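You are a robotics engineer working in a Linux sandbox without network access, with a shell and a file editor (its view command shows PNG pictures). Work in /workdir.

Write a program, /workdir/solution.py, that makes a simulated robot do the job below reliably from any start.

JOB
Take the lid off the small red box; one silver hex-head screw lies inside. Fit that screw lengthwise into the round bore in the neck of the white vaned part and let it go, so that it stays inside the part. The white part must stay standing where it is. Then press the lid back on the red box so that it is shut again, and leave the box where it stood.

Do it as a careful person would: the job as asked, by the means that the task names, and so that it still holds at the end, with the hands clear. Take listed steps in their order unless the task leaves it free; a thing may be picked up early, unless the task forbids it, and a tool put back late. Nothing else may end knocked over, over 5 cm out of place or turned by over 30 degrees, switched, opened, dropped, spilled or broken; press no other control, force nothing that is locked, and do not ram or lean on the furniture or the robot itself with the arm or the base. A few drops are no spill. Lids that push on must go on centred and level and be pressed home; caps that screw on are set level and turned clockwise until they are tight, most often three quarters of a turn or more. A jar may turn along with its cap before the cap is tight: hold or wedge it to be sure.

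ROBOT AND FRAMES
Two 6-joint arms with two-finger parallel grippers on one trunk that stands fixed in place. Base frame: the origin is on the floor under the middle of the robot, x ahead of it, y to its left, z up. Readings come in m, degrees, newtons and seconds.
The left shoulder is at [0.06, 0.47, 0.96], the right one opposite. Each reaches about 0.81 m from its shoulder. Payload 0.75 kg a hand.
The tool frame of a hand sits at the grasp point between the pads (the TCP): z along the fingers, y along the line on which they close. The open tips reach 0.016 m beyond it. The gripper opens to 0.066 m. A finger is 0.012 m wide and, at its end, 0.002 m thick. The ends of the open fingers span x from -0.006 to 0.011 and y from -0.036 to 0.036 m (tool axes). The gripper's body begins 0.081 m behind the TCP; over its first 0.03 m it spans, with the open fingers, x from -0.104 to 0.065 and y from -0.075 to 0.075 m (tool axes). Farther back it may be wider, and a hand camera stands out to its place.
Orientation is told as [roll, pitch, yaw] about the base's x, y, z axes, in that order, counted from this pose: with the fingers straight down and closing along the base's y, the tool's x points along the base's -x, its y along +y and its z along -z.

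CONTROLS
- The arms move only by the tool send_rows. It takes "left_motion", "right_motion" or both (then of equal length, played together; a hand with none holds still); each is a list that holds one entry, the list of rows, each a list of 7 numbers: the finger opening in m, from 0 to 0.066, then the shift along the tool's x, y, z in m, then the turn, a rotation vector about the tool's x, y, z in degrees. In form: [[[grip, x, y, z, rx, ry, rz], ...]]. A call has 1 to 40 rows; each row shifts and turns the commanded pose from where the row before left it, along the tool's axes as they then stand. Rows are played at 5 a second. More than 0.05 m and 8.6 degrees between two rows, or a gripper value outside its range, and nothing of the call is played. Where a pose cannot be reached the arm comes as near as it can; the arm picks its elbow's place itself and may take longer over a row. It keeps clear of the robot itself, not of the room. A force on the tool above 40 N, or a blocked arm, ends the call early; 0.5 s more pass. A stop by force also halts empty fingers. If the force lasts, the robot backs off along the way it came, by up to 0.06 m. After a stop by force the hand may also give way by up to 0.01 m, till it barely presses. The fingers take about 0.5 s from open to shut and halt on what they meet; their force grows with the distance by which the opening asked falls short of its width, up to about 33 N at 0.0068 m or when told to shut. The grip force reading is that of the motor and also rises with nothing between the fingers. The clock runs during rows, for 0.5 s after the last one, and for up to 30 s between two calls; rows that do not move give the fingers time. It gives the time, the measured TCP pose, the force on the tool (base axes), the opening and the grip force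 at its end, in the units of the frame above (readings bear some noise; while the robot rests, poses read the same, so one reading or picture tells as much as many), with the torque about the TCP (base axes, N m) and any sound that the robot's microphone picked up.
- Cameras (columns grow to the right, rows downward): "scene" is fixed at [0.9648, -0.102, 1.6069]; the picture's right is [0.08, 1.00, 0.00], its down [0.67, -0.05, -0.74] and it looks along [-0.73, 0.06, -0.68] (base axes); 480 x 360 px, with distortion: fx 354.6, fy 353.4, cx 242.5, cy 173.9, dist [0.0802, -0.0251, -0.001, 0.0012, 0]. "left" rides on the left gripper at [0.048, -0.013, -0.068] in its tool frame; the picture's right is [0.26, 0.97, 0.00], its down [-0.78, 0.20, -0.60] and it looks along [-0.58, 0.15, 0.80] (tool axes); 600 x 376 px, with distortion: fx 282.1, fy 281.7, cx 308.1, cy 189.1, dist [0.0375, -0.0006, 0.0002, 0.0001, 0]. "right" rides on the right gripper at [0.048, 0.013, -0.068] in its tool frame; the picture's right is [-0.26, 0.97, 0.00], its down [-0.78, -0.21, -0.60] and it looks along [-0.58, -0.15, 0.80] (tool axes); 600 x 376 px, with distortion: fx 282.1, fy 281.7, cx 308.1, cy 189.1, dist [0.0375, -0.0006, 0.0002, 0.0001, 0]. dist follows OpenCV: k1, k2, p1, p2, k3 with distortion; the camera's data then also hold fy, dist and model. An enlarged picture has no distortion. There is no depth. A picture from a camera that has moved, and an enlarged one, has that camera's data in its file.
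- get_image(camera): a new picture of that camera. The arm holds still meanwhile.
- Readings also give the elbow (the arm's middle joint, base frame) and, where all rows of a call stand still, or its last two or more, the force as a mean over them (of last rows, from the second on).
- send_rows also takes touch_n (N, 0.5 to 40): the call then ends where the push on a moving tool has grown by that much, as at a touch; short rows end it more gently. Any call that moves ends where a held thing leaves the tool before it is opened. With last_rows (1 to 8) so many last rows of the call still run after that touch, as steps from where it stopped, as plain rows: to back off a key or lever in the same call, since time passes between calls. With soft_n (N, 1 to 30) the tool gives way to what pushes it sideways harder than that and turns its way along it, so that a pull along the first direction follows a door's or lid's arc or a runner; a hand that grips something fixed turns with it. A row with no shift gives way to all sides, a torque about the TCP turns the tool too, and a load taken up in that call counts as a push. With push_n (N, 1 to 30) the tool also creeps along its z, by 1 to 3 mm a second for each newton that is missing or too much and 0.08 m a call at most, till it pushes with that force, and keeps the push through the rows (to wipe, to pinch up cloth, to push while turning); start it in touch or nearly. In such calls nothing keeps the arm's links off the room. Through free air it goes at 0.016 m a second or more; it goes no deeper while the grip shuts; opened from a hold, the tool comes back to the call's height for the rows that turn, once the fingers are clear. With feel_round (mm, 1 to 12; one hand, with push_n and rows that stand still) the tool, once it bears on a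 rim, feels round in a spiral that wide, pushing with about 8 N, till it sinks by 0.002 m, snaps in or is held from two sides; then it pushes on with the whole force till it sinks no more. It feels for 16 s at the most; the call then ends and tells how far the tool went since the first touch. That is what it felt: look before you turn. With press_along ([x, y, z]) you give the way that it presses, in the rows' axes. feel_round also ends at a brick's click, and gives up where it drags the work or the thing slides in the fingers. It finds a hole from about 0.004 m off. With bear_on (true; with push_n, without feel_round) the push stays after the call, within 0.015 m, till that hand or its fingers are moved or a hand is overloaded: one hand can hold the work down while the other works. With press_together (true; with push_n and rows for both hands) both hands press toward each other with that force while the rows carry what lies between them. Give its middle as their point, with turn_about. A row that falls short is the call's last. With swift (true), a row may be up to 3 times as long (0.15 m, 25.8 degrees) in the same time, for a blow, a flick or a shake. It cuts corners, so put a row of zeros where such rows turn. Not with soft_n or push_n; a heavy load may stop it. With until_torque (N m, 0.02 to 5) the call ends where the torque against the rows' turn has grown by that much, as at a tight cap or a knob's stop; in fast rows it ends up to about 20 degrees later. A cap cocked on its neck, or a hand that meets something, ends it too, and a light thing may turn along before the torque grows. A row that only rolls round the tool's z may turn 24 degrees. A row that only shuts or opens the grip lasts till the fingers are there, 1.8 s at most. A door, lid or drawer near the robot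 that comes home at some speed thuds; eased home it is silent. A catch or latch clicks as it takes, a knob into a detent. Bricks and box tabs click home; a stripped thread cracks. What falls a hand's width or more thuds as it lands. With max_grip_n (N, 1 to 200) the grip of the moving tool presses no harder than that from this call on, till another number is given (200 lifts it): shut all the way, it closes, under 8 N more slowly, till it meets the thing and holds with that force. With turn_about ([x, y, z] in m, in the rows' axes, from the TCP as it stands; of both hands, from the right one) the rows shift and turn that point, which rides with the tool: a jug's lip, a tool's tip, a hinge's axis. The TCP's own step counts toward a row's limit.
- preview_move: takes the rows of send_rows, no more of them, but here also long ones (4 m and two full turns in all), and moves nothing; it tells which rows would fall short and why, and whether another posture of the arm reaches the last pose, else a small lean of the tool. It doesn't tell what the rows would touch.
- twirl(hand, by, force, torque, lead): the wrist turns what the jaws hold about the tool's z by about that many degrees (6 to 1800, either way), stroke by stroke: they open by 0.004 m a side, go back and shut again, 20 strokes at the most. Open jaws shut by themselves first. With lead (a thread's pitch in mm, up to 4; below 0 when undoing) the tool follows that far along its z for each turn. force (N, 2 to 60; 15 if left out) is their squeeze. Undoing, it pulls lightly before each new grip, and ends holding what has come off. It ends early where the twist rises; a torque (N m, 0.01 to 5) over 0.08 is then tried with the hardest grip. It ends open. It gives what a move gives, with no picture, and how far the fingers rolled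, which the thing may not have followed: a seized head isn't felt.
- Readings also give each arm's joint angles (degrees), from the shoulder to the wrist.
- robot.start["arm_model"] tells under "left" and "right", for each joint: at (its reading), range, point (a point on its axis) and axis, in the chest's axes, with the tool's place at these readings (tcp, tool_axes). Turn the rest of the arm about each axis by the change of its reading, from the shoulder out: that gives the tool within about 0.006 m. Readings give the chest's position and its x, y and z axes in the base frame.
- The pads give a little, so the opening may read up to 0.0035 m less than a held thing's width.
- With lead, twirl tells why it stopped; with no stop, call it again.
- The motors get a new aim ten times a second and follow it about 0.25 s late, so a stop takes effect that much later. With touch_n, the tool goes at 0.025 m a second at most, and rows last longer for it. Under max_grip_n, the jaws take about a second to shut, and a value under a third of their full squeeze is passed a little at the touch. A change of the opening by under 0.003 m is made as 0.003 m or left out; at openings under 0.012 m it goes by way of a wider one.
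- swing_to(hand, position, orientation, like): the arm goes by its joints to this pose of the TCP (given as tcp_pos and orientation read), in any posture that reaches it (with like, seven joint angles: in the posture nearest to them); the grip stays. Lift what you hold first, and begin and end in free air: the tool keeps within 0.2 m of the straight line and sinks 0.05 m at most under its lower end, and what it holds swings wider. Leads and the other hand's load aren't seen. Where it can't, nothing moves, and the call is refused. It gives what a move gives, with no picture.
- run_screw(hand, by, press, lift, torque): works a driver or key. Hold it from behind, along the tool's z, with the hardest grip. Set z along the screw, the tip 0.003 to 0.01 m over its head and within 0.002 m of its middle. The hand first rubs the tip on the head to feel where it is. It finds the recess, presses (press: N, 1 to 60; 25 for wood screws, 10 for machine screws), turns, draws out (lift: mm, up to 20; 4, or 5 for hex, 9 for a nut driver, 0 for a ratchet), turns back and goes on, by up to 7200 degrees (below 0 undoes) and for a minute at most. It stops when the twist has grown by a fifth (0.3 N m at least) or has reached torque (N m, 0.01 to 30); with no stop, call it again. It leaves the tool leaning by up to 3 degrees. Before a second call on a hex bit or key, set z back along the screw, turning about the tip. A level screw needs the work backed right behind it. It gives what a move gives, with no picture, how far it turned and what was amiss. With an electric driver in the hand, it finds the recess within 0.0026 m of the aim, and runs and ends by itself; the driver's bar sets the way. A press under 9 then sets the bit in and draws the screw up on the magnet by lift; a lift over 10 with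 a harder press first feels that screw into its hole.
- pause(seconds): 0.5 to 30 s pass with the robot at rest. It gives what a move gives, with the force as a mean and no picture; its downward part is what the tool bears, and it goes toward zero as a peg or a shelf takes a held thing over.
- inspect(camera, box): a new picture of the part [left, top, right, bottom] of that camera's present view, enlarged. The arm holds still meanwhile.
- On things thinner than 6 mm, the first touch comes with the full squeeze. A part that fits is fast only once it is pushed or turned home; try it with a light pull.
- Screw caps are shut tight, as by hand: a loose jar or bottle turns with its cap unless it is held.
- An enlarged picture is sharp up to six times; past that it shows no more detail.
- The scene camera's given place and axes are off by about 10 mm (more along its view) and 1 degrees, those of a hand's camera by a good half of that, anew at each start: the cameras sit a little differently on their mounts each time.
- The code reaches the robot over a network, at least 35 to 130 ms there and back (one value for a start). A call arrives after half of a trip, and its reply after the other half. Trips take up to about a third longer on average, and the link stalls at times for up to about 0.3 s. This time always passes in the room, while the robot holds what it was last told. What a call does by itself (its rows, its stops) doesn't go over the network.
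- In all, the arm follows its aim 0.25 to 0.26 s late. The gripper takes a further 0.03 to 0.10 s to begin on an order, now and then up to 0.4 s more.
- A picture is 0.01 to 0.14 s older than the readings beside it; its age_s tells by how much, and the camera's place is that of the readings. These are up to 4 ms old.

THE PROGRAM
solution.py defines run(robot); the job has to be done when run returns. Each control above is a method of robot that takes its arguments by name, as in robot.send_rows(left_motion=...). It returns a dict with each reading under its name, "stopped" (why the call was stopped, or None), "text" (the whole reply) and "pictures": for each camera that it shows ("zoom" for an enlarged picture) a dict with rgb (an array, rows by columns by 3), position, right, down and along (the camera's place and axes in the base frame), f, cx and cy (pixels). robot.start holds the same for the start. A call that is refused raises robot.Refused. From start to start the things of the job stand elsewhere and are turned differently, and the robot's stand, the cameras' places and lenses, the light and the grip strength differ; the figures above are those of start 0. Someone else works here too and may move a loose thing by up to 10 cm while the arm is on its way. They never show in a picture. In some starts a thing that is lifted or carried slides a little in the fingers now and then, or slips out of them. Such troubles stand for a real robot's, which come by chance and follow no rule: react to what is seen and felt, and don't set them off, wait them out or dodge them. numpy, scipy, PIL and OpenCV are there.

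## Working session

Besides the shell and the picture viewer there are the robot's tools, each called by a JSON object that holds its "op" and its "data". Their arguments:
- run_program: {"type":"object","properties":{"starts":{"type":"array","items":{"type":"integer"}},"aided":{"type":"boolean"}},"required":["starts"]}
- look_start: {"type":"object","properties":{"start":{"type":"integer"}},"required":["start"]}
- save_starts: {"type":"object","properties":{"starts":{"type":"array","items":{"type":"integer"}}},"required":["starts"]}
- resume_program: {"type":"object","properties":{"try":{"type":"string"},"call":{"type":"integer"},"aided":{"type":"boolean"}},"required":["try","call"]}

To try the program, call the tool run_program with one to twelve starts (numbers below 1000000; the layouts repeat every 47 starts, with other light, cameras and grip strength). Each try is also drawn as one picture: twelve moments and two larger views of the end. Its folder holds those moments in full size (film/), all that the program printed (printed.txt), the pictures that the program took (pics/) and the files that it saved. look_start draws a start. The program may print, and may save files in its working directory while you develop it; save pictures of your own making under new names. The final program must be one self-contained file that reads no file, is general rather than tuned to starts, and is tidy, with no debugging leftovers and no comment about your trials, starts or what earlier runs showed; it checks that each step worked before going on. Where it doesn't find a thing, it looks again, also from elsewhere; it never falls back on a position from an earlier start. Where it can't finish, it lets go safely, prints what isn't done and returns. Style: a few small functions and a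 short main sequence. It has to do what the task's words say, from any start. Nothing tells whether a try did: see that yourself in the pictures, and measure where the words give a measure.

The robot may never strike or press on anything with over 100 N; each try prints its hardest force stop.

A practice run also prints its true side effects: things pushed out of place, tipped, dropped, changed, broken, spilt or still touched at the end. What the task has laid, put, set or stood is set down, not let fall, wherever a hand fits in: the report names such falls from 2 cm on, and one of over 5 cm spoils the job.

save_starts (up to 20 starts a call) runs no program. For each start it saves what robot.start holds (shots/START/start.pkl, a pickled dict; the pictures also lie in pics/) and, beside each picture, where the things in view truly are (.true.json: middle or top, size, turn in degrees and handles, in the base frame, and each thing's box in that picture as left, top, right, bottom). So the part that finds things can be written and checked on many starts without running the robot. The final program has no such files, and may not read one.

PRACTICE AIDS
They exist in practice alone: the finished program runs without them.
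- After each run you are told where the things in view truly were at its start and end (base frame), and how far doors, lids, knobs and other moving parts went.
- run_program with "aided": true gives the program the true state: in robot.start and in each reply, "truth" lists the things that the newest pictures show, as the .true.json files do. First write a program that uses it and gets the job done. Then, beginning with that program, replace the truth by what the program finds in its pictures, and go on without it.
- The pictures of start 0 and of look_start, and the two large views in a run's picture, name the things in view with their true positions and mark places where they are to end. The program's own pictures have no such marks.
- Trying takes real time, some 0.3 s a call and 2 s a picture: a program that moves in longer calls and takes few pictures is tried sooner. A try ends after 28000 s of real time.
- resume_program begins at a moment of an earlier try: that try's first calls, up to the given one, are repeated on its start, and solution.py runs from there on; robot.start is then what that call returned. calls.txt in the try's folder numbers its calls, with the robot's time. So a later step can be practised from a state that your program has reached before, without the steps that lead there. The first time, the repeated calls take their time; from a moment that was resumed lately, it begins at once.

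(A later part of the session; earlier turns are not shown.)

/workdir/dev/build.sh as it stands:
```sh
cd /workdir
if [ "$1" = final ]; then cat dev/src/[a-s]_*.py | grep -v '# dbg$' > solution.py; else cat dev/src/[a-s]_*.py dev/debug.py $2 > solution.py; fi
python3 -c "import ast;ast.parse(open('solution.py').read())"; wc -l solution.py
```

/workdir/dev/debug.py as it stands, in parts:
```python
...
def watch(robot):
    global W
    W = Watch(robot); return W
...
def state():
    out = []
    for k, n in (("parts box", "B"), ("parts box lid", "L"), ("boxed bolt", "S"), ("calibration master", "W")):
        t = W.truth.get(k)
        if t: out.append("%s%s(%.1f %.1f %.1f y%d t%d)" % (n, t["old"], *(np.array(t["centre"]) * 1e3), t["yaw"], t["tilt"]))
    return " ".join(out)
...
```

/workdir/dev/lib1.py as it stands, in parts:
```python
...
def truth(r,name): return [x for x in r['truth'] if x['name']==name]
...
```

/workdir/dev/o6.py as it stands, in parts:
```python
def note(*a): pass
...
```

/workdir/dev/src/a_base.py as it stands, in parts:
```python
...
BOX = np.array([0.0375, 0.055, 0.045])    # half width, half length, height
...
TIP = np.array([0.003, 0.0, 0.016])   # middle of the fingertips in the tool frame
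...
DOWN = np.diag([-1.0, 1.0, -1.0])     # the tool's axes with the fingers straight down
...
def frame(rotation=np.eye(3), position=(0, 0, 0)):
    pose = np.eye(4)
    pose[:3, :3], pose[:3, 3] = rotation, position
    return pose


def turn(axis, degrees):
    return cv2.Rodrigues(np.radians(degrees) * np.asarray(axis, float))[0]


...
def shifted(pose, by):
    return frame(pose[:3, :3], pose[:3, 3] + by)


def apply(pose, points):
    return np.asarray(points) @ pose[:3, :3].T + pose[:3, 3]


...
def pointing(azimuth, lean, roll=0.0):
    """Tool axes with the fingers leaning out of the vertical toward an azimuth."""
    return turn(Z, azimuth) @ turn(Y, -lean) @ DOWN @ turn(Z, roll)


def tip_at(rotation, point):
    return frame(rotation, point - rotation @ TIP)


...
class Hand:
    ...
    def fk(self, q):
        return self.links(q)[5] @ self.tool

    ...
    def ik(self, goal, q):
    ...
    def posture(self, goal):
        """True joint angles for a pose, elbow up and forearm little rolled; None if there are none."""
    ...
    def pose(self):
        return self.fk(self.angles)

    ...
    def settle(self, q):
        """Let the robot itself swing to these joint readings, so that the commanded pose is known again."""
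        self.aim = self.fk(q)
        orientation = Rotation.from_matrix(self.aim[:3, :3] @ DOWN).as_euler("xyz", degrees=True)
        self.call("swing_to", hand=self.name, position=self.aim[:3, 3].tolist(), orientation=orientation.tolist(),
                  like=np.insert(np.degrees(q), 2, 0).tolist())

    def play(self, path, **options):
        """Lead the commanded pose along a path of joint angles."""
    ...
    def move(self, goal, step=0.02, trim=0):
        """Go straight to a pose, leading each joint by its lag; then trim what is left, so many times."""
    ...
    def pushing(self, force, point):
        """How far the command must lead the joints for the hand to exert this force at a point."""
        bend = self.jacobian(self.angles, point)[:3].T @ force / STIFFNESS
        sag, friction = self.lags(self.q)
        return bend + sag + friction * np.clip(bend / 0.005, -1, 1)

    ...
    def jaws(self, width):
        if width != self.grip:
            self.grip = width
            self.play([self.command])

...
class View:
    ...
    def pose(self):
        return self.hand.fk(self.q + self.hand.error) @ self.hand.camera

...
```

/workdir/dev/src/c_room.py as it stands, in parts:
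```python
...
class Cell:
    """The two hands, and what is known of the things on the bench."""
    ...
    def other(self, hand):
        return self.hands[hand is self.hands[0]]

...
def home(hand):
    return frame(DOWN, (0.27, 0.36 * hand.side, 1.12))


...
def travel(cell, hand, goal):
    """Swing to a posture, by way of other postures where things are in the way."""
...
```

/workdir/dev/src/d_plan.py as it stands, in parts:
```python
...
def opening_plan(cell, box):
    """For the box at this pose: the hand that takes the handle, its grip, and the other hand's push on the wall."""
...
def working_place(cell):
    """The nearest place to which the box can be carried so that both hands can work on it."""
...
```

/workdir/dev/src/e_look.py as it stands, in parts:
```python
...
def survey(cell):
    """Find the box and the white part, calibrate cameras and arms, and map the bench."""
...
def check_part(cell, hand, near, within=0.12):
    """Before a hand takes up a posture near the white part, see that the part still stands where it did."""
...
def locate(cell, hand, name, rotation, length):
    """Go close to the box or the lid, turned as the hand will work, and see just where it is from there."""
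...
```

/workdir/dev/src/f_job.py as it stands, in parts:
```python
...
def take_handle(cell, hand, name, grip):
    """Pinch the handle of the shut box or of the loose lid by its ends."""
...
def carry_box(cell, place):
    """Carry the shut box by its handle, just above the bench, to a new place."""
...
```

```bash
cd /workdir; for r in 042 043 044 045 046 048 049 051 052 054 055 056; do echo "=== $r"; awk '/^def run\(/{buf=""} {buf=buf"\n"$0} END{print buf}' runs/${r}_start1/solution.py | cut -c1-150 | tail -n +4 | grep -v "def show" | head -9; grep -v "^$" runs/${r}_start1/printed.txt | cut -c1-150 | tail -5; done | head -170
```

```text
=== 042
    a0,b0=A.pose,B.pose
    B.move(shifted(b0,0.010*Y),0.005); A.move(a0,0.004,trim=1)
    B.move(shifted(b0,0.010*Y+E*X),0.005,trim=1)
    B.move(shifted(b0,0.002*Y+E*X),0.004,trim=1); note('at',state())
    rest={h:h.q for h in cell.hands}; point=apply(B.pose,TIP); a1=A.pose
    for push in (2,3,4,5,6,7,8,10,12):
        force=-push*Y
        heard=play({h:np.linspace(h.command,rest[h]+h.pushing(s*force,point),3)[1:] for h,s in ((A,-1),(B,1))})
        note(push,heard,(apply(B.pose,TIP)-point)*1e3,(A.pose-a1)[:3,3]*1e3,state())
 13 6  [ 2.2 -1.4  3. ] [4.3 1.4 2.2] B(386.0 -110.0 805.0 y-89 t1) L(386.0 -110.0 838.0 y-89 t1) W(433.0 131.0 860.0 y160 t0)
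 14 7  [ 3.  -1.4  3.7] [5.1 1.4 2.5] B(387.0 -110.0 805.0 y-89 t1) L(387.0 -110.0 838.0 y-89 t1) W(433.0 131.0 860.0 y160 t0)
 15 8  [ 3.8 -1.6  4.9] [5.5 1.3 2.8] B(387.0 -110.0 805.0 y-88 t1) L(387.0 -110.0 838.0 y-88 t1) W(433.0 131.0 860.0 y160 t0)
 16 10  [ 4.1 -1.8  5.3] [7.1 1.8 2.9] B(389.0 -110.0 805.0 y-88 t1) L(388.0 -109.0 838.0 y-88 t1) W(433.0 131.0 860.0 y160 t0)
 17 12  [ 3.5 -2.8  6.2] [8.  1.8 3.6] B(389.0 -110.0 805.0 y-86 t2) L(389.0 -110.0 838.0 y-87 t2) W(433.0 131.0 860.0 y160 t0)
=== 043
    a0,b0=A.pose,B.pose
    B.move(shifted(b0,0.010*Y),0.005); A.move(a0,0.004,trim=1)
    B.move(shifted(b0,0.010*Y+E*X),0.005,trim=1)
    B.move(shifted(b0,0.002*Y+E*X),0.004,trim=1); note('at',state())
    rest={h:h.q for h in cell.hands}; point=apply(B.pose,TIP); a1=A.pose
    for push in (2,3,4,5,6,7,8,10,12):
        force=-push*Y
        heard=play({h:np.linspace(h.command,rest[h]+h.pushing(s*force,point),3)[1:] for h,s in ((A,-1),(B,1))})
        note(push,heard,(apply(B.pose,TIP)-point)*1e3,(A.pose-a1)[:3,3]*1e3,state())
 13 6  [ 2.5 -1.   3.4] [4.6 1.1 2. ] B(387.0 -110.0 805.0 y-90 t1) L(386.0 -110.0 838.0 y-90 t1) W(433.0 131.0 860.0 y160 t0)
 14 7  [ 3.5 -0.1  3.5] [6.5 1.5 2.3] B(388.0 -109.0 805.0 y-90 t1) L(388.0 -110.0 838.0 y-90 t1) W(433.0 131.0 860.0 y160 t0)
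 15 8  [ 4.  -0.7  4.5] [6.9 1.2 2.4] B(389.0 -110.0 805.0 y-90 t1) L(388.0 -110.0 838.0 y-90 t1) W(433.0 131.0 860.0 y160 t0)
 16 10  [ 5.5 -0.8  5.9] [6.9 1.1 2.7] B(389.0 -110.0 805.0 y-90 t1) L(388.0 -110.0 838.0 y-90 t1) W(433.0 131.0 860.0 y160 t0)
 17 12  [ 5.8 -0.6  6.6] [7.4 1.6 3.1] B(390.0 -110.0 805.0 y-91 t1) L(389.0 -109.0 838.0 y-91 t1) W(433.0 131.0 860.0 y160 t0)
=== 044
    a0,b0=A.pose,B.pose
    B.move(shifted(b0,0.010*Y),0.005); A.move(a0,0.004,trim=1)
    B.move(shifted(b0,0.010*Y+E*X),0.005,trim=1)
    B.move(shifted(b0,0.002*Y+E*X),0.004,trim=1); note('at',state())
    rest={h:h.q for h in cell.hands}; point=apply(B.pose,TIP); a1=A.pose
    for push in (2,3,4,5,6,7,8,10,12):
        force=-push*Y
        heard=play({h:np.linspace(h.command,rest[h]+h.pushing(s*force,point),3)[1:] for h,s in ((A,-1),(B,1))})
        note(push,heard,(apply(B.pose,TIP)-point)*1e3,(A.pose-a1)[:3,3]*1e3,state())
 13 6  [ 2.1 -1.4  3.2] [4.3 1.4 1.8] B(386.0 -110.0 804.0 y-89 t1) L(386.0 -110.0 837.0 y-89 t1) W(433.0 131.0 860.0 y160 t0)
 14 7  [ 2.4 -1.9  4.6] [5.1 1.  2. ] B(387.0 -110.0 805.0 y-89 t1) L(387.0 -110.0 838.0 y-89 t1) W(433.0 131.0 860.0 y160 t0)
 15 8  [ 3.9 -1.3  5. ] [7.3 1.2 2.8] B(389.0 -110.0 806.0 y-89 t1) L(389.0 -110.0 838.0 y-89 t1) W(433.0 131.0 860.0 y160 t0)
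 16 10  [ 5.1 -1.3  6.7] [7.6 1.2 3.1] B(390.0 -110.0 806.0 y-89 t1) L(389.0 -110.0 839.0 y-89 t1) W(433.0 131.0 860.0 y160 t0)
 17 12  [ 5.5 -1.4  7.2] [9.  1.5 3.7] B(391.0 -110.0 806.0 y-89 t2) L(391.0 -110.0 839.0 y-89 t2) W(433.0 131.0 860.0 y160 t0)
=== 045
    a0,b0=A.pose,B.pose
    B.move(shifted(b0,0.010*Y),0.005); A.move(a0,0.004,trim=1)
    B.move(shifted(b0,0.002*Y),0.004,trim=1); note('at',state())
    rest={h:h.q for h in cell.hands}; point=apply(B.pose,TIP); a1=A.pose
    for push in (N/2,N):
        force=-push*Y
        heard=play({h:np.linspace(h.command,rest[h]+h.pushing(s*force,point),3)[1:] for h,s in ((A,-1),(B,1))})
        show(push,heard)
        if 'pop' in heard: return
 16 up  [ 1.4 -0.9  2.8] [ 6.5  5.5 20.8] [ 1.5 -1.2  0.4] B(388.0 -115.0 818.0 y-87 t15) L(387.0 -106.0 850.0 y-87 t15) W(433.0 131.0 860.0 y160 t0)
 17 up  [ 1.4 -0.9  2.8] [ 6.4  5.5 21.1] [ 1.5 -1.2  0.4] B(388.0 -115.0 818.0 y-87 t15) L(387.0 -106.0 850.0 y-87 t15) W(433.0 131.0 860.0 y160 t0)
 18 up  [ 1.4 -0.9  2.8] [ 6.9  5.7 23. ] [ 1.5 -1.2  0.4] B(388.0 -115.0 820.0 y-87 t15) L(387.0 -106.0 852.0 y-87 t15) W(433.0 131.0 860.0 y160 t0)
 19 up  [ 1.4 -0.9  2.8] [ 6.3  5.9 24.3] [ 1.4 -1.   0.2] B(387.0 -115.0 821.0 y-87 t15) L(387.0 -106.0 853.0 y-87 t15) W(433.0 131.0 860.0 y160 t0)
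 20 up  [ 1.4 -0.9  2.8] [ 6.5  5.7 25.8] [ 1.4 -1.1  0.2] B(387.0 -115.0 823.0 y-87 t15) L(387.0 -106.0 854.0 y-87 t15) W(433.0 131.0 860.0 y160 t0)
=== 046
    a0,b0=A.pose,B.pose
    B.move(shifted(b0,0.010*Y),0.005); A.move(a0,0.004,trim=1)
    B.move(shifted(b0,0.002*Y),0.004,trim=1); note('at',state())
    rest={h:h.q for h in cell.hands}; point=apply(B.pose,TIP); a1=A.pose
    for push in (N/2,N):
        force=-push*Y
        heard=play({h:np.linspace(h.command,rest[h]+h.pushing(s*force,point),3)[1:] for h,s in ((A,-1),(B,1))})
        show(push,heard)
        if 'pop' in heard: return
 15 up  [ 0.6 -1.3  1.7] [2.  0.6 7.2] [-0.2  0.1  0.1] B(383.0 -112.0 810.0 y-90 t1) L(383.0 -111.0 843.0 y-90 t1) W(433.0 131.0 860.0 y160 t0)
 16 up  [ 0.6 -1.3  1.7] [2.  0.2 8.9] [-0.3  0.2  0.1] B(383.0 -112.0 812.0 y-90 t1) L(383.0 -111.0 844.0 y-90 t1) W(433.0 131.0 860.0 y160 t0)
 17 up  [ 0.6 -1.3  1.7] [ 0.9  3.3 16.7] [ 0.5 -0.3  0.2] B(382.0 -114.0 812.0 y-89 t10) L(382.0 -109.0 845.0 y-89 t10) W(433.0 131.0 860.0 y160 t0)
   TEXT 18 heard: pop
 18 up heard: pop [ 0.6 -1.3  1.7] [ 0.9  4.3 18.4] [ 0.8 -0.4  0.1] B(382.0 -115.0 812.0 y-88 t11) L(382.0 -108.0 846.0 y-89 t10) W(433.0 131.0 860.0
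=== 048
    for i in range(12):
        if x.go(r=(0,0,-2),l=(0,0,-2)): break
 l (0, 0, -2) r (0, 0, -2) |L [ -3.6   1.  -22.6] [-7.5 26.8  7.7] |R [6.4 5.3 3.3] [  7.  -10.4   5.3] box(395 -107 807 y-84 t5) lid(394 -104 840 y-8
 l (0, 0, -2) r (0, 0, -2) |L [ -3.4   0.9 -24. ] [-6.6 25.5  7.3] |R [6.9 5.3 2.8] [ 9.6 -9.6  7.2] box(395 -106 807 y-84 t4) lid(395 -104 839 y-84 t
 l (0, 0, -2) r (0, 0, -2) |L [ -3.    0.8 -24.5] [-9.8 28.2  8.9] |R [7.1 5.5 2.8] [  4.3 -13.4   7.7] box(395 -106 807 y-84 t4) lid(395 -104 839 y-8
 l (0, 0, -2) r (0, 0, -2) |L [ -2.2   1.2 -24.3] [-12.1  30.8  11.4] |R [7.6 5.6 2.7] [  6.5 -13.9   9.9] box(396 -106 806 y-83 t4) lid(395 -104 839 
 l (0, 0, -2) r (0, 0, -2) |L [ -0.6   1.4 -24.7] [-13.2  33.9  13.6] |R [8.7 5.6 2.4] [  9.1 -11.6  12.3] box(396 -106 806 y-83 t4) lid(396 -104 839 
=== 049
    for i in range(3):
        if x.go(l=(0,-3,-1)): return
    for i in range(12):
        if x.go(r=(0,0.5,2),l=(0,0,-0.5)): break
 l (0, 0, -0.5) r (0, 0.5, 2) |L [ 0.8 -6.9 -9.2] [-5.7 15.5  7. ] |R [ 0.9 -5.6  6. ] [ -4.1 -11.5  -5.7] box(383 -120 809 y-90 t2) lid(384 -119 841 
 l (0, 0, -0.5) r (0, 0.5, 2) |L [  0.7  -7.1 -10.6] [-6.3 16.7  7.8] |R [ 0.9 -5.4  7.6] [ -3.7 -10.4  -7.3] box(383 -119 810 y-90 t2) lid(384 -118 8
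 l (0, 0, -0.5) r (0, 0.5, 2) |L [  0.8  -7.1 -11. ] [-5.1 15.8  8.4] |R [ 1.4 -5.2  9.3] [ -3.5 -12.3  -7.3] box(384 -119 812 y-90 t2) lid(384 -118 8
 l (0, 0, -0.5) r (0, 0.5, 2) |L [  0.9  -7.3 -11. ] [-4.6 16.5  6.9] |R [ 1.  -5.2 10. ] [ -1.6 -10.   -8.2] box(383 -120 813 y-90 t2) lid(384 -118 8
 l (0, 0, -0.5) r (0, 0.5, 2) |L [  0.9  -7.  -11.5] [-5.7 15.3  7.2] |R [ 1.7 -5.1 12. ] [ -3.5 -12.2  -7.3] box(384 -119 815 y-90 t2) lid(384 -118 8
=== 051
    x.g['left']=0.066
    for d in (20,40,70):
        R=x.R('right'); u=(R.T@np.array([0,0,d/1e3])).tolist()
        r=robot.send_rows(right_motion=[[[0,*u,0,0,0],[0]*7,[0]*7]],swift=True); x.S.update(r)
        if x.go(tag=str([l for l in r['text'].splitlines() if 'heard' in l])) or 'pop' in r['text']: return
        x.go(r=(0,0,-d-4),n=8); x.go(r=(0,0,4))
 l (0, 0, 0) r (0, 0, -44) |L [-0.1  0.   0.1] [ 1.4 -0.6 -0.5] |R [4.1 3.7 5. ] [1.9 2.7 5.8] box(385 -106 807 y-90 t1) lid(385 -106 840 y-90 t1) [] 
 l (0, 0, 0) r (0, 0, 4) |L [-0.1  0.   0.1] [ 1.1 -0.4  0.5] |R [3.6 3.2 4.5] [-4.8 -4.5 -0.2] box(384 -107 807 y-90 t1) lid(384 -107 840 y-90 t1) []
[] l (0, 0, 0) r (0, 0, 0) |L [-0.1  0.   0.1] [ 1.7 -0.2  0.6] |R [ 0.9 -1.  60.1] [-0.1  0.2 -9.3] box(381 -112 863 y-90 t1) lid(382 -111 896 y-90 t
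 l (0, 0, 0) r (0, 0, -74) |L [-0.1  0.   0.2] [ 0.8 -1.4  0.7] |R [6.3 5.3 6.1] [1.9 3.  5.3] box(387 -104 808 y-90 t1) lid(387 -105 841 y-90 t1) [] 
 l (0, 0, 0) r (0, 0, 4) |L [-0.1  0.   0.2] [ 0.1 -0.3 -0.3] |R [6.1 5.1 5.9] [2.5 1.7 0.5] box(387 -104 808 y-90 t1) lid(387 -105 841 y-90 t1) [] 
=== 052
    B.settle(B.q)
    w=0.03; d=np.array([1,-1,0])/2**.5
    corner=np.array([-BOX[0],BOX[1],0.026])
    hold=tip_at(pointing(-45,52,0),corner+d*(w/2))
    print(np.degrees(B.posture(cell.box@hold)), cell.gap(body(B,B.posture(cell.box@hold),w)), cell.beside(B)(body(B,B.posture(cell.box@hold),w)))
    locate(cell,B,'box',hold[:3,:3],0.2)
    B.jaws(w+0.008)
    B.move(cell.box@shifted(hold,-0.03*d),trim=1)
    B.move(cell.box@shifted(hold,-0.003*d),0.005,trim=1)
[ 67.3  39.9  94.7  76.2 -17.9 -61.3] 0.03001030021537409 0.005878932366189256
  4   located box left [ 9.1 12.6] 1.6 [ 0.1  0.4 -0.2  0.2  0.2  1.7] ('off', array([ 9.1, 13.6]))
  9 at [-2.5  0.3 -0.1] 0.0384 B(381.0 -111.0 803.0 y-90 t0) L(381.0 -111.0 836.0 y-90 t0) W(433.0 131.0 860.0 y160 t0)
=== 054
    x.g['left']=0.03
    x.go(pad=3)
    for i in range(4):
        if x.go(l=(2,-2,-1),r=(-2,2,0)): return
    x.g['left']=0.022
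    if x.go(pad=3): return
    for i in range(8):
        if x.go(r=(0,0,3),l=(0,0,-1.5)): break
    robot.get_image(camera='left')
 l (0, 0, -1.5) r (0, 0, 3) |L [ 3.1 -6.3  2.4] [-13.7  17.9  10.4] |R [ 4.7 -7.5  3.1] [ 6.5 -8.5 -7. ] w23.8 g10 box(388 -120 806 y-92 t3) lid(386 -
 l (0, 0, -1.5) r (0, 0, 3) |L [ 3.3 -6.8  2.4] [-14.8  20.3  10.8] |R [ 4.5 -7.9  3.5] [ 6.1 -7.8 -7.8] w23.8 g9 box(388 -121 807 y-92 t4) lid(386 -1
 l (0, 0, -1.5) r (0, 0, 3) |L [ 3.  -7.9  2.4] [-14.4  19.2  11.3] |R [ 3.8 -8.7  4.7] [ 8.5 -6.2 -9.9] w23.5 g9 box(388 -122 807 y-92 t5) lid(385 -1
 l (0, 0, -1.5) r (0, 0, 3) |L [ 3.2 -8.6  2.4] [-11.3  17.2  12.3] |R [ 3.2 -9.3  5.8] [  7.5  -7.7 -10.5] w23.5 g8 box(388 -123 809 y-92 t6) lid(385
 l (0, 0, -1.5) r (0, 0, 3) |L [ 4.5 -8.6  2.2] [-13.5  17.8  12. ] |R [ 2.7 -9.3  7.7] [  6.2  -9.2 -12.4] w23.1 g8 box(389 -123 810 y-93 t9) lid(384
=== 055
    robot.get_image(camera='left'); robot.get_image(camera='right')
    for i in range(10):
        if x.go(l=(0,0,2)): break
    robot.get_image(camera='left')
 l (0, 0, 2) r (0, 0, 0) |L [-2.4 -0.6 -2.2] [ 3.1 -1.4 -6.2] |R [ 0.1 -0.5  0. ] [ 1.3 -1.4  0.3] w0.0 g20 box(383 -113 803 y-90 t0) lid(383 -113 835
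 l (0, 0, 2) r (0, 0, 0) |L [-2.9 -0.6 -2.5] [ 3.1 -2.  -8.9] |R [ 0.1 -0.5  0. ] [ 1.  -1.7  0.4] w0.0 g20 box(383 -113 803 y-90 t0) lid(383 -113 835
 l (0, 0, 2) r (0, 0, 0) |L [-3.8 -0.4 -2.8] [  5.9  -7.4 -11. ] |R [ 0.  -0.5  0. ] [ 1.  -0.9  0.4] w0.0 g20 box(383 -113 803 y-90 t0) lid(383 -113 
 l (0, 0, 2) r (0, 0, 0) |L [-3.8 -0.6 -1.3] [  5.2  -7.4 -11.3] |R [ 0.  -0.5  0. ] [ 2.  -1.6  0.6] w0.0 g20 box(383 -113 803 y-90 t0) lid(383 -113 
 l (0, 0, 2) r (0, 0, 0) |L [-3.8 -0.5 -0.2] [  5.8  -7.  -10.5] |R [ 0.  -0.5  0. ] [ 1.5 -2.4  0.7] w0.0 g20 box(383 -113 803 y-90 t0) lid(383 -113 
=== 056
    x.go(l=(4,-3,0))
    for i in range(10):
        if x.go(l=(0,0,2)): break
    robot.get_image(camera='left')
 l (0, 0, 2) r (0, 0, 0) |L [ 3.2 -0.9  8.4] [  3.6  -3.4 -11.3] |R [ 0.1 -0.5  0. ] [ 0.4 -3.5 -0.9] w0.0 g21 box(383 -114 803 y-90 t0) lid(383 -114 
 l (0, 0, 2) r (0, 0, 0) |L [ 3.5 -0.7 10.8] [  2.9  -0.6 -10.5] |R [ 0.  -0.4  0. ] [ 0.9 -2.9 -0.6] w0.0 g20 box(383 -114 803 y-90 t0) lid(383 -114 
 l (0, 0, 2) r (0, 0, 0) |L [ 3.5 -0.5 11.1] [  5.4  -3.  -12.5] |R [ 0.  -0.4  0.1] [ 0.7 -2.2 -0.5] w0.0 g21 box(383 -114 803 y-90 t0) lid(383 -114 
 l (0, 0, 2) r (0, 0, 0) |L [ 3.4 -0.4 11.2] [  5.8  -4.8 -13.2] |R [-0.1 -0.3  0.1] [ 0.5 -2.8 -0.6] w0.0 g21 box(383 -114 803 y-90 t0) lid(383 -114 
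 l (0, 0, 2) r (0, 0, 0) |L [ 3.2 -0.4 11.2] [  7.   -7.6 -14. ] |R [-0.3 -0.1  0.2] [-0.5 -1.6  0. ] w0.0 g20 box(382 -114 803 y-90 t0) lid(382 -114 
```

```bash
cd /workdir; cat > dev/h.py <<'EOF'
def tr(k): return np.array(W.truth[k]["centre"])
def reseat(cell, A):
    for _ in range(4):
        if cell.shut: break
        A.move(shifted(A.pose, (0.842 - tr("parts box lid")[2]) * Z), 0.005)
        for _ in range(2):
            yaw = W.truth["parts box"]["yaw"] - W.truth["parts box lid"]["yaw"]
            A.move(shifted(frame(turn(Z, yaw) @ A.pose[:3, :3], A.pose[:3, 3]), (tr("parts box") - tr("parts box lid")) * [1, 1, 0]), 0.004, trim=2)
        A.move(shifted(A.pose, (0.835 - tr("parts box lid")[2]) * Z), 0.004); rest = A.q
        for force in (5, 10):
            if not cell.shut: A.play([rest + A.pushing(-force * Z, A.pose[:3, 3])] * 2)
        note("reseat", cell.shut, state())
def harness(robot, trials, strategy):
    robot = watch(robot); cell = Cell(robot)
    for hand in cell.hands: hand.settle(hand.posture(home(hand)))
    survey(cell)
    if opening_plan(cell, cell.box) is None: carry_box(cell, working_place(cell))
    A, grip, push0, inward0 = opening_plan(cell, cell.box); B = cell.other(A)
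    take_handle(cell, A, "box", grip); base = A.pose; end = -inward0[1]
    check_part(cell, B, B.posture(cell.box @ push0))
    locate(cell, B, "box", (cell.box @ push0)[:3, :3], 0.22); t0 = tr("parts box"); box0 = cell.box
    inward = box0[:3, :3] @ inward0; last = None
    for lean, roll, width, height, extra in trials:
        B.jaws(width); found = None
        for lift, skew in product((0.003, 0.012, 0.022), (0, 15, -15, 28, -28)):
            R = pointing(-90 * end + skew, lean, roll); low = -np.sign(R[2, 1]) * width / 2 * R[:, 1]
            p = box0 @ tip_at(R, -inward0 * (BOX[1] + 0.003) + (height + lift) * Z - low)
            if cell.posture(B, p, width, 0.008) is not None and cell.posture(B, shifted(p, -0.03 * inward), width, 0.008) is not None:
                found = p; break
        if found is None: print("RESULT infeasible", lean, roll, width); continue
        try:
            A.move(shifted(base, lift * Z), 0.005)
            if last != (lean, roll, width): travel(cell, B, B.posture(shifted(p, -0.03 * inward + 0.01 * Z)))
            last = (lean, roll, width)
            p = shifted(p, (tr("parts box") - t0) * [1, 1, 0] + (tr("parts box")[2] - 0.8025 - lift) * Z)
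            B.move(shifted(p, -0.012 * inward), trim=1); B.move(p, 0.005, trim=1)
            apart = lambda: apply(B.pose, TIP) - apply(A.pose, TIP)
            start, log = apart(), []
            def step(tag, force, shift=(0, 0, 0), rot=None):
                if not cell.shut: return
                d = np.array(shift) @ np.array([inward, np.cross(Z, inward), Z]) / 1000
                ends = [shifted(B.aim, d * k) for k in (0.5, 1)]
                if rot is not None: ends = [e @ frame(position=TIP) @ frame(turn(rot[0], rot[1] * k)) @ frame(position=-TIP) for e, k in zip(ends, (0.5, 1))]
                B.play([B.ik(e, B.q) for e in ends], push_n=force, press_along=(B.aim[:3, :3].T @ inward).tolist())
                step.force = force
                log.append("%s:%.1f/%.1f" % (tag, (apart() - start)[2] * 1e3, (apart() - start) @ inward * 1e3))
            strategy(cell, A, B, step, extra, log)
            print("RESULT", lean, roll, width, extra, "sk", skew, "li", lift, "POP" if not cell.shut else "none", *log)
            B.aim = B.fk(B.q + B.pushing(step.force * inward, apply(B.pose, TIP))); B.grip = width
            B.move(shifted(p, -0.025 * inward), 0.01); B.settle(B.q)
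        except Trouble as e:
            print("RESULT trouble", lean, roll, e); B.settle(B.q); B.move(shifted(B.pose, -0.03 * inward), 0.01); A.settle(A.q); last = None
        reseat(cell, A)
        if not cell.shut or A.width < 0.04: return
EOF
cat > dev/t1.py <<'EOF'
def strategy(cell, A, B, step, extra, log):
    for f in (4, 6, 7, 8, 9, 10): step("u", f, (0, 0, 2.5))
    step("r", 10, (0, 8, 1)); step("r", 10, (0, -14, 1)); step("r", 10, (0, 8, 1))
    step("h", 14, (0, 0, 2))
    for _ in range(4): step("d", 14, (0, 0, -5))
def run(robot):
    harness(robot, [(lean, roll, w, 0.039 if w else 0.035, 0) for lean, roll, w in
        [(70, 90, 0.026), (60, 90, 0.026), (60, -90, 0.026), (70, -90, 0.026), (62, 0, 0), (62, 45, 0.026), (62, -45, 0.026)] for _ in range(3)], strategy)
EOF
cat dev/h.py dev/t1.py > dev/t.py; bash dev/build.sh dbg dev/t.py
```

```text
1470 solution.py
```

{"op": "run_program", "data": {"starts": [4,0], "aided": true}}

```text
start 4: the program ran to its end; ended at 617 s after 444 calls; force stops 0; side effects: red box/cap is still touched; picture: runs/099_start4/film.png
truly, at the start (base frame, m): parts box middle [0.43, -0.064, 0.802], turned -90.0 degrees; calibration master middle [0.486, 0.24, 0.86], turned 27.0 degrees; parts box lid middle [0.43, -0.064, 0.835], turned -90.0 degrees; wing nut middle [0.37, 0.286, 0.79], turned -90.0 degrees; data plug middle [0.6, 0.326, 1.226], turned -120.0 degrees; swirler casting middle [0.61, -0.085, 0.86], turned 170.0 degrees; green data cable middle [0.604, 0.391, 1.241]
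truly, at the end (base frame, m): parts box middle [0.428, -0.057, 0.803], turned -90.0 degrees; calibration master middle [0.486, 0.24, 0.86], turned 27.0 degrees; parts box lid middle [0.428, -0.057, 0.835], turned -90.0 degrees; swirler casting middle [0.61, -0.085, 0.86], turned 170.0 degrees; swirler casting middle [0.62, 0.055, 0.86], turned -170.0 degrees; wing nut middle [0.37, 0.286, 0.79], turned -90.0 degrees; blue component rack middle [0.785, -0.135, 0.83], turned -90.0 degrees; swirler casting middle [0.785, -0.258, 0.864], turned 180.0 degrees
 62 0 0 0 sk 15 li 0.003 none u:3.3/0.3 u:5.6/0.3 u:5.0/0.3 u:5.4/0.5 u:5.1/0.3 u:5.4/0.4 r:5.4/0.5 r:5.1/0.6 r:4.9/0.8 h:5.0/0.9 d:5.1/1.1 d:4.5/0.8 d:4.7/1.3 d:4.2/1.0
RESULT 62 0 0 0 sk 15 li 0.003 none u:0.4/0.6 u:2.7/0.6 u:4.5/0.8 u:4.6/0.7 u:4.8/0.8 u:4.8/0.3 r:6.4/0.9 r:5.9/0.8 r:6.4/0.5 h:6.6/0.8 d:6.2/0.3 d:5.9/0.7 d:5.9/0.6 d:5.3/0.7
RESULT 62 0 0 0 sk 15 li 0.003 none u:-0.9/0.8 u:1.1/1.0 u:4.4/1.0 u:4.6/1.2 u:4.4/1.1 u:4.6/1.3 r:4.3/1.3 r:4.1/1.4 r:4.5/1.3 h:4.4/1.4 d:4.0/1.6 d:3.8/1.5 d:3.7/1.5 d:1.3/2.0
   TEXT 266 heard: pop
275 reseat False B(439.0 -81.0 802.0 y-95 t0) L(439.0 -82.0 836.0 y-95 t0) W(486.0 240.0 860.0 y27 t0)
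   TEXT 276 heard: snap
281 reseat True B(441.0 -80.0 802.0 y-95 t0) L(441.0 -80.0 835.0 y-94 t0) W(486.0 240.0 860.0 y27 t0)
RESULT 62 45 0.026 0 sk 15 li 0.003 none u:-1.0/-0.2 u:1.4/0.4 u:2.1/0.1 u:2.4/0.3 u:2.3/0.3 u:3.2/0.3 r:4.9/0.1 r:4.1/-0.4 r:5.0/-0.1 h:4.8/-0.2 d:4.9/0.1 d:4.7/-0.1 d:4.1/-0.1 d:3.9/-0.3
   TEXT 303 heard: pop
   TEXT 314 heard: snap
314 reseat True B(430.0 -62.0 802.0 y-82 t0) L(430.0 -62.0 835.0 y-81 t0) W(486.0 240.0 860.0 y27 t0)
RESULT 62 45 0.026 0 sk 15 li 0.003 none u:-0.4/0.6 u:2.6/0.5 u:4.0/0.8 u:4.8/1.0 u:5.6/1.2 u:5.4/1.2 r:6.0/1.1 r:5.4/0.6 r:6.0/0.8 h:5.9/0.8 d:5.5/0.9 d:5.7/0.7 d:5.6/0.6 d:5.1/0.7
   TEXT 334 heard: pop
   TEXT 343 heard: snap
343 reseat True B(434.0 -64.0 802.0 y-80 t0) L(434.0 -64.0 835.0 y-80 t0) W(486.0 240.0 860.0 y27 t0)
RESULT 62 45 0.026 0 sk 15 li 0.003 none u:1.4/0.2 u:1.7/0.1 u:1.9/0.1 u:2.0/0.3 u:2.2/0.4 u:2.1/0.3 r:2.4/0.3 r:1.5/-0.0 r:2.2/0.0 h:2.0/0.0 d:1.9/0.4 d:1.7/0.1 d:1.5/-0.1 d:1.2/0.3
   TEXT 363 heard: pop
   TEXT 372 heard: snap
372 reseat True B(451.0 -91.0 802.0 y-95 t0) L(451.0 -91.0 835.0 y-96 t1) W(486.0 240.0 860.0 y27 t0)
373     route left 2
RESULT 62 -45 0.026 0 sk 15 li 0.003 none u:-0.3/2.3 u:-0.4/2.7 u:-0.1/2.6 u:0.0/2.8 u:-0.0/3.2 u:0.1/3.1 r:-0.1/3.2 r:-0.4/3.4 r:-0.2/3.7 h:-0.2/3.8 d:-0.5/4.1 d:-1.0/4.2 d:-1.0/4.0 d:-1.4/3.7
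   TEXT 411 heard: pop
RESULT 62 -45 0.026 0 sk 15 li 0.003 POP u:-0.7/-0.8 u:3.3/2.9 u:3.6/3.3 u:3.9/3.8 u:3.8/3.9 u:3.8/4.2 r:4.0/4.2 r:3.5/4.4 r:3.7/4.8 h:3.7/4.6 d:3.4/4.9 d:3.3/4.6 d:0.3/9.3
   TEXT 423 heard: snap
423 reseat True B(448.0 -85.0 802.0 y-94 t0) L(448.0 -85.0 835.0 y-93 t1) W(486.0 240.0 860.0 y27 t0)
RESULT 62 -45 0.026 0 sk 15 li 0.003 none u:-0.9/-0.2 u:-0.3/2.4 u:0.4/2.8 u:1.9/2.9 u:2.1/3.4 u:1.8/3.2 r:1.8/3.3 r:-2.2/3.4 r:1.4/4.0 h:1.8/3.7 d:1.8/3.9 d:1.2/3.6 d:1.1/3.9 d:-2.7/4.2

start 0: the program ran to its end; ended at 691 s after 480 calls; force stops 4, the hardest at 40 N; side effects: red box/cap is still touched; picture: runs/099_start0/film.png
truly, at the start (base frame, m): parts box middle [0.43, 0.073, 0.802], turned -90.0 degrees; calibration master middle [0.367, 0.327, 0.86], turned 79.0 degrees; parts box lid middle [0.43, 0.073, 0.835], turned -90.0 degrees; wing nut middle [0.37, 0.423, 0.79], turned -90.0 degrees
truly, at the end (base frame, m): parts box middle [0.443, 0.089, 0.803], turned -90.0 degrees; calibration master middle [0.367, 0.327, 0.86], turned 79.0 degrees; parts box lid middle [0.443, 0.088, 0.836], turned -89.0 degrees; swirler casting middle [0.61, -0.085, 0.86], turned 170.0 degrees; swirler casting middle [0.62, 0.055, 0.86], turned -170.0 degrees; wing nut middle [0.37, 0.423, 0.79], turned -90.0 degrees; blue component rack middle [0.785, -0.135, 0.83], turned -90.0 degrees
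d:-7.4/0.4
   TEXT 308 stopped in row 2 (right hand): the force on the tool passed its limit at 40 N (the readings are from after the stop); the commanded pose is now the measured one
RESULT trouble 62 0 stopped in row 2 (right hand): the force on the tool passed its limit at 40 N (the readings are from after the stop); the commanded pose is now the measured one
313     route right 2
RESULT 62 45 0.026 0 sk 0 li 0.003 none u:0.1/-0.3 u:2.3/-0.1 u:2.2/0.1 u:2.5/0.7 u:2.6/0.9 u:2.4/0.6 r:2.2/1.2 r:2.3/1.0 r:1.9/1.1 h:2.1/1.7 d:1.8/1.6 d:1.5/1.5 d:1.5/1.5 d:1.1/1.1
   TEXT 333 heard: pop
344 reseat False B(456.0 110.0 804.0 y-84 t3) L(446.0 103.0 836.0 y-87 t3) W(367.0 327.0 860.0 y79 t0)
   TEXT 353 heard: snap
353 reseat True B(453.0 112.0 802.0 y-84 t0) L(453.0 112.0 835.0 y-84 t1) W(367.0 327.0 860.0 y79 t0)
RESULT 62 45 0.026 0 sk 0 li 0.003 none u:0.0/0.1 u:0.7/0.1 u:0.6/0.3 u:1.0/0.5 u:1.3/0.5 u:0.6/0.6 r:0.8/0.5 r:0.9/0.8 r:0.7/0.8 h:1.1/1.5 d:0.4/1.4 d:0.5/1.6 d:0.1/1.3 d:0.1/1.4
RESULT 62 45 0.026 0 sk 0 li 0.003 none u:-0.1/0.2 u:1.1/0.7 u:1.2/1.0 u:1.5/1.3 u:1.3/1.4 u:1.8/1.6 r:0.8/1.7 r:0.8/1.8 r:0.7/1.9 h:1.0/2.1 d:0.8/2.2 d:0.7/2.2 d:0.2/2.0 d:-0.3/2.1
   TEXT 394 heard: pop
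405 reseat False B(476.0 125.0 804.0 y-85 t3) L(459.0 114.0 836.0 y-87 t3) W(367.0 327.0 860.0 y79 t0)
   TEXT 412 heard: snap
412 reseat True B(473.0 128.0 802.0 y-85 t0) L(473.0 128.0 835.0 y-86 t0) W(367.0 327.0 860.0 y79 t0)
413     route right 2
   TEXT 428 stopped in row 2 (right hand): the force on the tool passed its limit at 40 N (the readings are from after the stop); the commanded pose is now the measured one
RESULT trouble 62 -45 stopped in row 2 (right hand): the force on the tool passed its limit at 40 N (the readings are from after the stop); the commanded pose is now the measured one
RESULT 62 -45 0.026 0 sk 0 li 0.003 none u:0.9/-0.0 u:1.3/0.4 u:1.3/0.8 u:1.4/0.8 u:1.6/1.0 u:1.6/0.6 r:0.9/0.8 r:1.3/0.9 r:0.6/0.6 h:0.9/0.9 d:1.0/1.0 d:0.9/0.8 d:0.9/0.8 d:0.2/0.6
   TEXT 452 heard: pop
   TEXT 462 heard: snap
462 reseat True B(449.0 101.0 803.0 y-91 t0) L(449.0 101.0 836.0 y-90 t1) W(367.0 327.0 860.0 y79 t0)
   TEXT 477 stopped in row 2 (right hand): the force on the tool passed its limit at 40 N (the readings are from after the stop); the commanded pose is now the measured one
RESULT trouble 62 -45 stopped in row 2 (right hand): the force on the tool passed its limit at 40 N (the readings are from after the stop); the commanded pose is now the measured one
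```

```bash
cd /workdir; for s in 4 0; do grep -E "RESULT|heard: pop|stopped" runs/099_start$s/printed.txt | cut -c1-215; echo; done; sed -n 295,306p runs/099_start4/calls.txt
```

```text
   TEXT 69 heard: pop
RESULT 70 90 0.026 0 sk 15 li 0.003 POP u:-2.5/-0.0 u:-1.0/2.9 u:-0.7/2.7 u:0.3/2.7 u:1.8/5.0
RESULT 70 90 0.026 0 sk 15 li 0.003 none u:-1.2/0.7 u:0.5/2.0 u:3.8/2.2 u:6.3/2.5 u:6.5/2.7 u:6.7/2.5 r:6.7/2.8 r:7.9/2.1 r:8.5/2.4 h:8.3/2.3 d:8.2/2.5 d:8.0/2.4 d:7.2/2.3 d:5.9/2.3
   TEXT 98 heard: pop
RESULT 70 90 0.026 0 sk 15 li 0.003 none u:1.2/1.0 u:1.3/0.7 u:2.0/1.1 u:3.1/1.1 u:3.9/0.7 u:4.0/1.3 r:4.1/1.3 r:3.5/0.8 r:4.2/1.5 h:4.1/1.4 d:3.9/1.6 d:3.4/1.4 d:3.4/1.5 d:3.0/1.3
RESULT infeasible 60 90 0.026
RESULT infeasible 60 90 0.026
RESULT infeasible 60 90 0.026
RESULT infeasible 60 -90 0.026
RESULT infeasible 60 -90 0.026
RESULT infeasible 60 -90 0.026
RESULT 70 -90 0.026 0 sk 15 li 0.003 none u:-1.2/1.7 u:-0.6/1.7 u:-0.2/1.8 u:1.3/2.2 u:2.4/2.3 u:2.5/2.2 r:5.8/2.7 r:-1.6/2.8 r:4.4/2.8 h:5.2/2.7 d:1.1/2.8 d:-4.8/3.1 d:-11.2/3.4 d:-14.5/3.7
   TEXT 174 heard: pop
RESULT 70 -90 0.026 0 sk 15 li 0.003 POP u:-1.3/1.7 u:0.8/2.1 u:3.3/2.3 u:5.0/2.4 u:5.4/2.4 u:5.5/2.5 r:6.4/2.9 r:5.7/3.1
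RESULT 70 -90 0.026 0 sk 15 li 0.003 none u:-0.9/1.7 u:-0.2/2.3 u:0.9/2.2 u:1.1/2.5 u:2.1/2.6 u:2.6/2.4 r:5.2/2.6 r:-1.3/2.4 r:5.2/3.0 h:5.1/3.0 d:4.8/2.9 d:-1.7/2.9 d:-8.4/3.0 d:-14.6/3.5
RESULT 62 0 0 0 sk 15 li 0.003 none u:3.3/0.3 u:5.6/0.3 u:5.0/0.3 u:5.4/0.5 u:5.1/0.3 u:5.4/0.4 r:5.4/0.5 r:5.1/0.6 r:4.9/0.8 h:5.0/0.9 d:5.1/1.1 d:4.5/0.8 d:4.7/1.3 d:4.2/1.0
RESULT 62 0 0 0 sk 15 li 0.003 none u:0.4/0.6 u:2.7/0.6 u:4.5/0.8 u:4.6/0.7 u:4.8/0.8 u:4.8/0.3 r:6.4/0.9 r:5.9/0.8 r:6.4/0.5 h:6.6/0.8 d:6.2/0.3 d:5.9/0.7 d:5.9/0.6 d:5.3/0.7
RESULT 62 0 0 0 sk 15 li 0.003 none u:-0.9/0.8 u:1.1/1.0 u:4.4/1.0 u:4.6/1.2 u:4.4/1.1 u:4.6/1.3 r:4.3/1.3 r:4.1/1.4 r:4.5/1.3 h:4.4/1.4 d:4.0/1.6 d:3.8/1.5 d:3.7/1.5 d:1.3/2.0
   TEXT 266 heard: pop
RESULT 62 45 0.026 0 sk 15 li 0.003 none u:-1.0/-0.2 u:1.4/0.4 u:2.1/0.1 u:2.4/0.3 u:2.3/0.3 u:3.2/0.3 r:4.9/0.1 r:4.1/-0.4 r:5.0/-0.1 h:4.8/-0.2 d:4.9/0.1 d:4.7/-0.1 d:4.1/-0.1 d:3.9/-0.3
   TEXT 303 heard: pop
RESULT 62 45 0.026 0 sk 15 li 0.003 none u:-0.4/0.6 u:2.6/0.5 u:4.0/0.8 u:4.8/1.0 u:5.6/1.2 u:5.4/1.2 r:6.0/1.1 r:5.4/0.6 r:6.0/0.8 h:5.9/0.8 d:5.5/0.9 d:5.7/0.7 d:5.6/0.6 d:5.1/0.7
   TEXT 334 heard: pop
RESULT 62 45 0.026 0 sk 15 li 0.003 none u:1.4/0.2 u:1.7/0.1 u:1.9/0.1 u:2.0/0.3 u:2.2/0.4 u:2.1/0.3 r:2.4/0.3 r:1.5/-0.0 r:2.2/0.0 h:2.0/0.0 d:1.9/0.4 d:1.7/0.1 d:1.5/-0.1 d:1.2/0.3
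   TEXT 363 heard: pop
RESULT 62 -45 0.026 0 sk 15 li 0.003 none u:-0.3/2.3 u:-0.4/2.7 u:-0.1/2.6 u:0.0/2.8 u:-0.0/3.2 u:0.1/3.1 r:-0.1/3.2 r:-0.4/3.4 r:-0.2/3.7 h:-0.2/3.8 d:-0.5/4.1 d:-1.0/4.2 d:-1.0/4.0 d:-1.4/3.7
   TEXT 411 heard: pop
RESULT 62 -45 0.026 0 sk 15 li 0.003 POP u:-0.7/-0.8 u:3.3/2.9 u:3.6/3.3 u:3.9/3.8 u:3.8/3.9 u:3.8/4.2 r:4.0/4.2 r:3.5/4.4 r:3.7/4.8 h:3.7/4.6 d:3.4/4.9 d:3.3/4.6 d:0.3/9.3
RESULT 62 -45 0.026 0 sk 15 li 0.003 none u:-0.9/-0.2 u:-0.3/2.4 u:0.4/2.8 u:1.9/2.9 u:2.1/3.4 u:1.8/3.2 r:1.8/3.3 r:-2.2/3.4 r:1.4/4.0 h:1.8/3.7 d:1.8/3.9 d:1.2/3.6 d:1.1/3.9 d:-2.7/4.2

   TEXT 66 heard: pop
RESULT 70 90 0.026 0 sk 0 li 0.003 POP u:2.4/0.2 u:3.0/0.2 u:4.7/0.5 u:4.7/2.6
   TEXT 89 heard: pop
RESULT 70 90 0.026 0 sk 0 li 0.003 POP u:2.0/0.2 u:3.1/0.4 u:3.0/0.5 u:3.9/0.5 u:5.7/0.4 u:6.1/0.6 r:2.8/1.3 r:5.8/0.7 r:2.3/10.7
RESULT 70 90 0.026 0 sk 0 li 0.003 none u:0.1/-0.1 u:3.1/-0.0 u:5.6/0.2 u:5.4/0.6 u:5.7/0.5 u:6.0/1.0 r:5.4/0.6 r:5.6/1.2 r:4.7/0.9 h:5.2/1.3 d:5.0/1.3 d:4.9/1.0 d:4.5/1.0 d:4.7/0.6
   TEXT 142 heard: pop
RESULT 60 90 0.026 0 sk 0 li 0.012 POP u:-0.7/-0.2 u:3.4/0.2 u:4.9/0.7 u:5.2/1.1 u:5.2/1.3 u:5.2/1.1 r:4.5/1.2 r:4.9/1.8 r:4.0/1.4 h:4.7/2.1 d:4.4/2.2 d:3.8/2.0 d:3.9/1.5 d:-0.0/7.7
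RESULT 60 90 0.026 0 sk 0 li 0.003 none u:-0.5/0.4 u:2.6/0.1 u:7.5/0.4 u:8.3/0.9 u:8.4/1.0 u:8.3/1.5 r:7.8/1.4 r:7.9/1.7 r:7.1/1.7 h:7.6/2.0 d:7.9/2.1 d:7.4/1.9 d:7.2/1.7 d:7.1/1.6
RESULT infeasible 60 90 0.026
RESULT infeasible 60 -90 0.026
RESULT infeasible 60 -90 0.026
RESULT infeasible 60 -90 0.026
   TEXT 188 heard: pop
RESULT 70 -90 0.026 0 sk 0 li 0.003 POP u:0.4/0.0 u:2.2/0.4 u:3.4/0.5 u:4.0/0.5 u:3.8/0.9 u:3.7/1.0 r:3.2/1.0 r:3.1/1.3 r:0.4/10.8
RESULT 70 -90 0.026 0 sk 0 li 0.003 none u:0.0/-0.1 u:3.2/0.1 u:5.7/0.6 u:6.2/0.9 u:6.7/0.9 u:6.2/1.0 r:5.7/1.4 r:6.2/1.4 r:5.1/1.0 h:5.7/1.6 d:5.6/1.6 d:4.9/1.5 d:4.9/1.2 d:4.4/0.8
RESULT 70 -90 0.026 0 sk 0 li 0.003 none u:-1.1/0.7 u:2.8/1.2 u:5.7/1.3 u:5.8/1.5 u:6.0/1.7 u:6.0/1.8 r:5.6/2.2 r:5.4/2.2 r:4.4/2.1 h:5.1/2.3 d:5.1/2.3 d:4.7/1.9 d:4.7/2.0 d:3.9/1.7
   TEXT 241 heard: pop
   TEXT 268 stopped in row 2 (right hand): the force on the tool passed its limit at 40 N (the readings are from after the stop); the commanded pose is now the measured one
RESULT trouble 62 0 stopped in row 2 (right hand): the force on the tool passed its limit at 40 N (the readings are from after the stop); the commanded pose is now the measured one
RESULT 62 0 0 0 sk 0 li 0.003 none u:0.9/-0.2 u:3.7/-0.1 u:4.5/-0.1 u:4.4/-0.1 u:4.1/-0.1 u:4.1/-0.0 r:1.7/0.1 r:3.0/-0.3 r:3.1/0.3 h:2.5/0.2 d:2.4/0.3 d:2.6/0.5 d:-2.5/0.4 d:-7.4/0.4
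   TEXT 308 stopped in row 2 (right hand): the force on the tool passed its limit at 40 N (the readings are from after the stop); the commanded pose is now the measured one
RESULT trouble 62 0 stopped in row 2 (right hand): the force on the tool passed its limit at 40 N (the readings are from after the stop); the commanded pose is now the measured one
RESULT 62 45 0.026 0 sk 0 li 0.003 none u:0.1/-0.3 u:2.3/-0.1 u:2.2/0.1 u:2.5/0.7 u:2.6/0.9 u:2.4/0.6 r:2.2/1.2 r:2.3/1.0 r:1.9/1.1 h:2.1/1.7 d:1.8/1.6 d:1.5/1.5 d:1.5/1.5 d:1.1/1.1
   TEXT 333 heard: pop
RESULT 62 45 0.026 0 sk 0 li 0.003 none u:0.0/0.1 u:0.7/0.1 u:0.6/0.3 u:1.0/0.5 u:1.3/0.5 u:0.6/0.6 r:0.8/0.5 r:0.9/0.8 r:0.7/0.8 h:1.1/1.5 d:0.4/1.4 d:0.5/1.6 d:0.1/1.3 d:0.1/1.4
RESULT 62 45 0.026 0 sk 0 li 0.003 none u:-0.1/0.2 u:1.1/0.7 u:1.2/1.0 u:1.5/1.3 u:1.3/1.4 u:1.8/1.6 r:0.8/1.7 r:0.8/1.8 r:0.7/1.9 h:1.0/2.1 d:0.8/2.2 d:0.7/2.2 d:0.2/2.0 d:-0.3/2.1
   TEXT 394 heard: pop
   TEXT 428 stopped in row 2 (right hand): the force on the tool passed its limit at 40 N (the readings are from after the stop); the commanded pose is now the measured one
RESULT trouble 62 -45 stopped in row 2 (right hand): the force on the tool passed its limit at 40 N (the readings are from after the stop); the commanded pose is now the measured one
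RESULT 62 -45 0.026 0 sk 0 li 0.003 none u:0.9/-0.0 u:1.3/0.4 u:1.3/0.8 u:1.4/0.8 u:1.6/1.0 u:1.6/0.6 r:0.9/0.8 r:1.3/0.9 r:0.6/0.6 h:0.9/0.9 d:1.0/1.0 d:0.9/0.8 d:0.9/0.8 d:0.2/0.6
   TEXT 452 heard: pop
   TEXT 477 stopped in row 2 (right hand): the force on the tool passed its limit at 40 N (the readings are from after the stop); the commanded pose is now the measured one
RESULT trouble 62 -45 stopped in row 2 (right hand): the force on the tool passed its limit at 40 N (the readings are from after the stop); the commanded pose is now the measured one

295 447.5 s send_rows
296 448.5 s send_rows
297 449.5 s send_rows
298 450.6 s send_rows
299 451.6 s send_rows
300 452.6 s send_rows
301 453.6 s send_rows
302 454.7 s send_rows
303 456.3 s send_rows
304 457.2 s swing_to
305 458.4 s send_rows
306 460.6 s send_rows
```

```bash
cd /workdir; cat > dev/t2.py <<'EOF'
def run(robot):
    r = robot.start
    def show(tag, r):
        T = {t["name"]: t for t in r.get("truth", [])}
        s = " ".join("%s(%s y%d t%d)" % (n, np.array(T[k]["centre"]) * 1e3, T[k]["yaw"], T[k]["tilt"]) for k, n in (("parts box", "B"), ("parts box lid", "L")) if k in T)
        print(tag, *["%s %s %s" % (h[0], np.array(r[h + "_tcp_pos"]) * 1e3, np.array(r[h + "_contact_force"])) for h in ("left", "right")], s, re.findall("heard:.*", r["text"]))
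    show("start", r)
    R = Rotation.from_euler("xyz", r["left_orientation"], degrees=True).as_matrix() @ DOWN
    for i in range(22):
        d = R.T @ np.array([0, 0.002, -0.0002])
        r = robot.send_rows(left_motion=[[[0.026, *d.tolist(), 0, 0, 0]]]); show(i, r)
        if "pop" in r["text"]: break
EOF
bash dev/build.sh dbg dev/t2.py
```

```text
1420 solution.py
```

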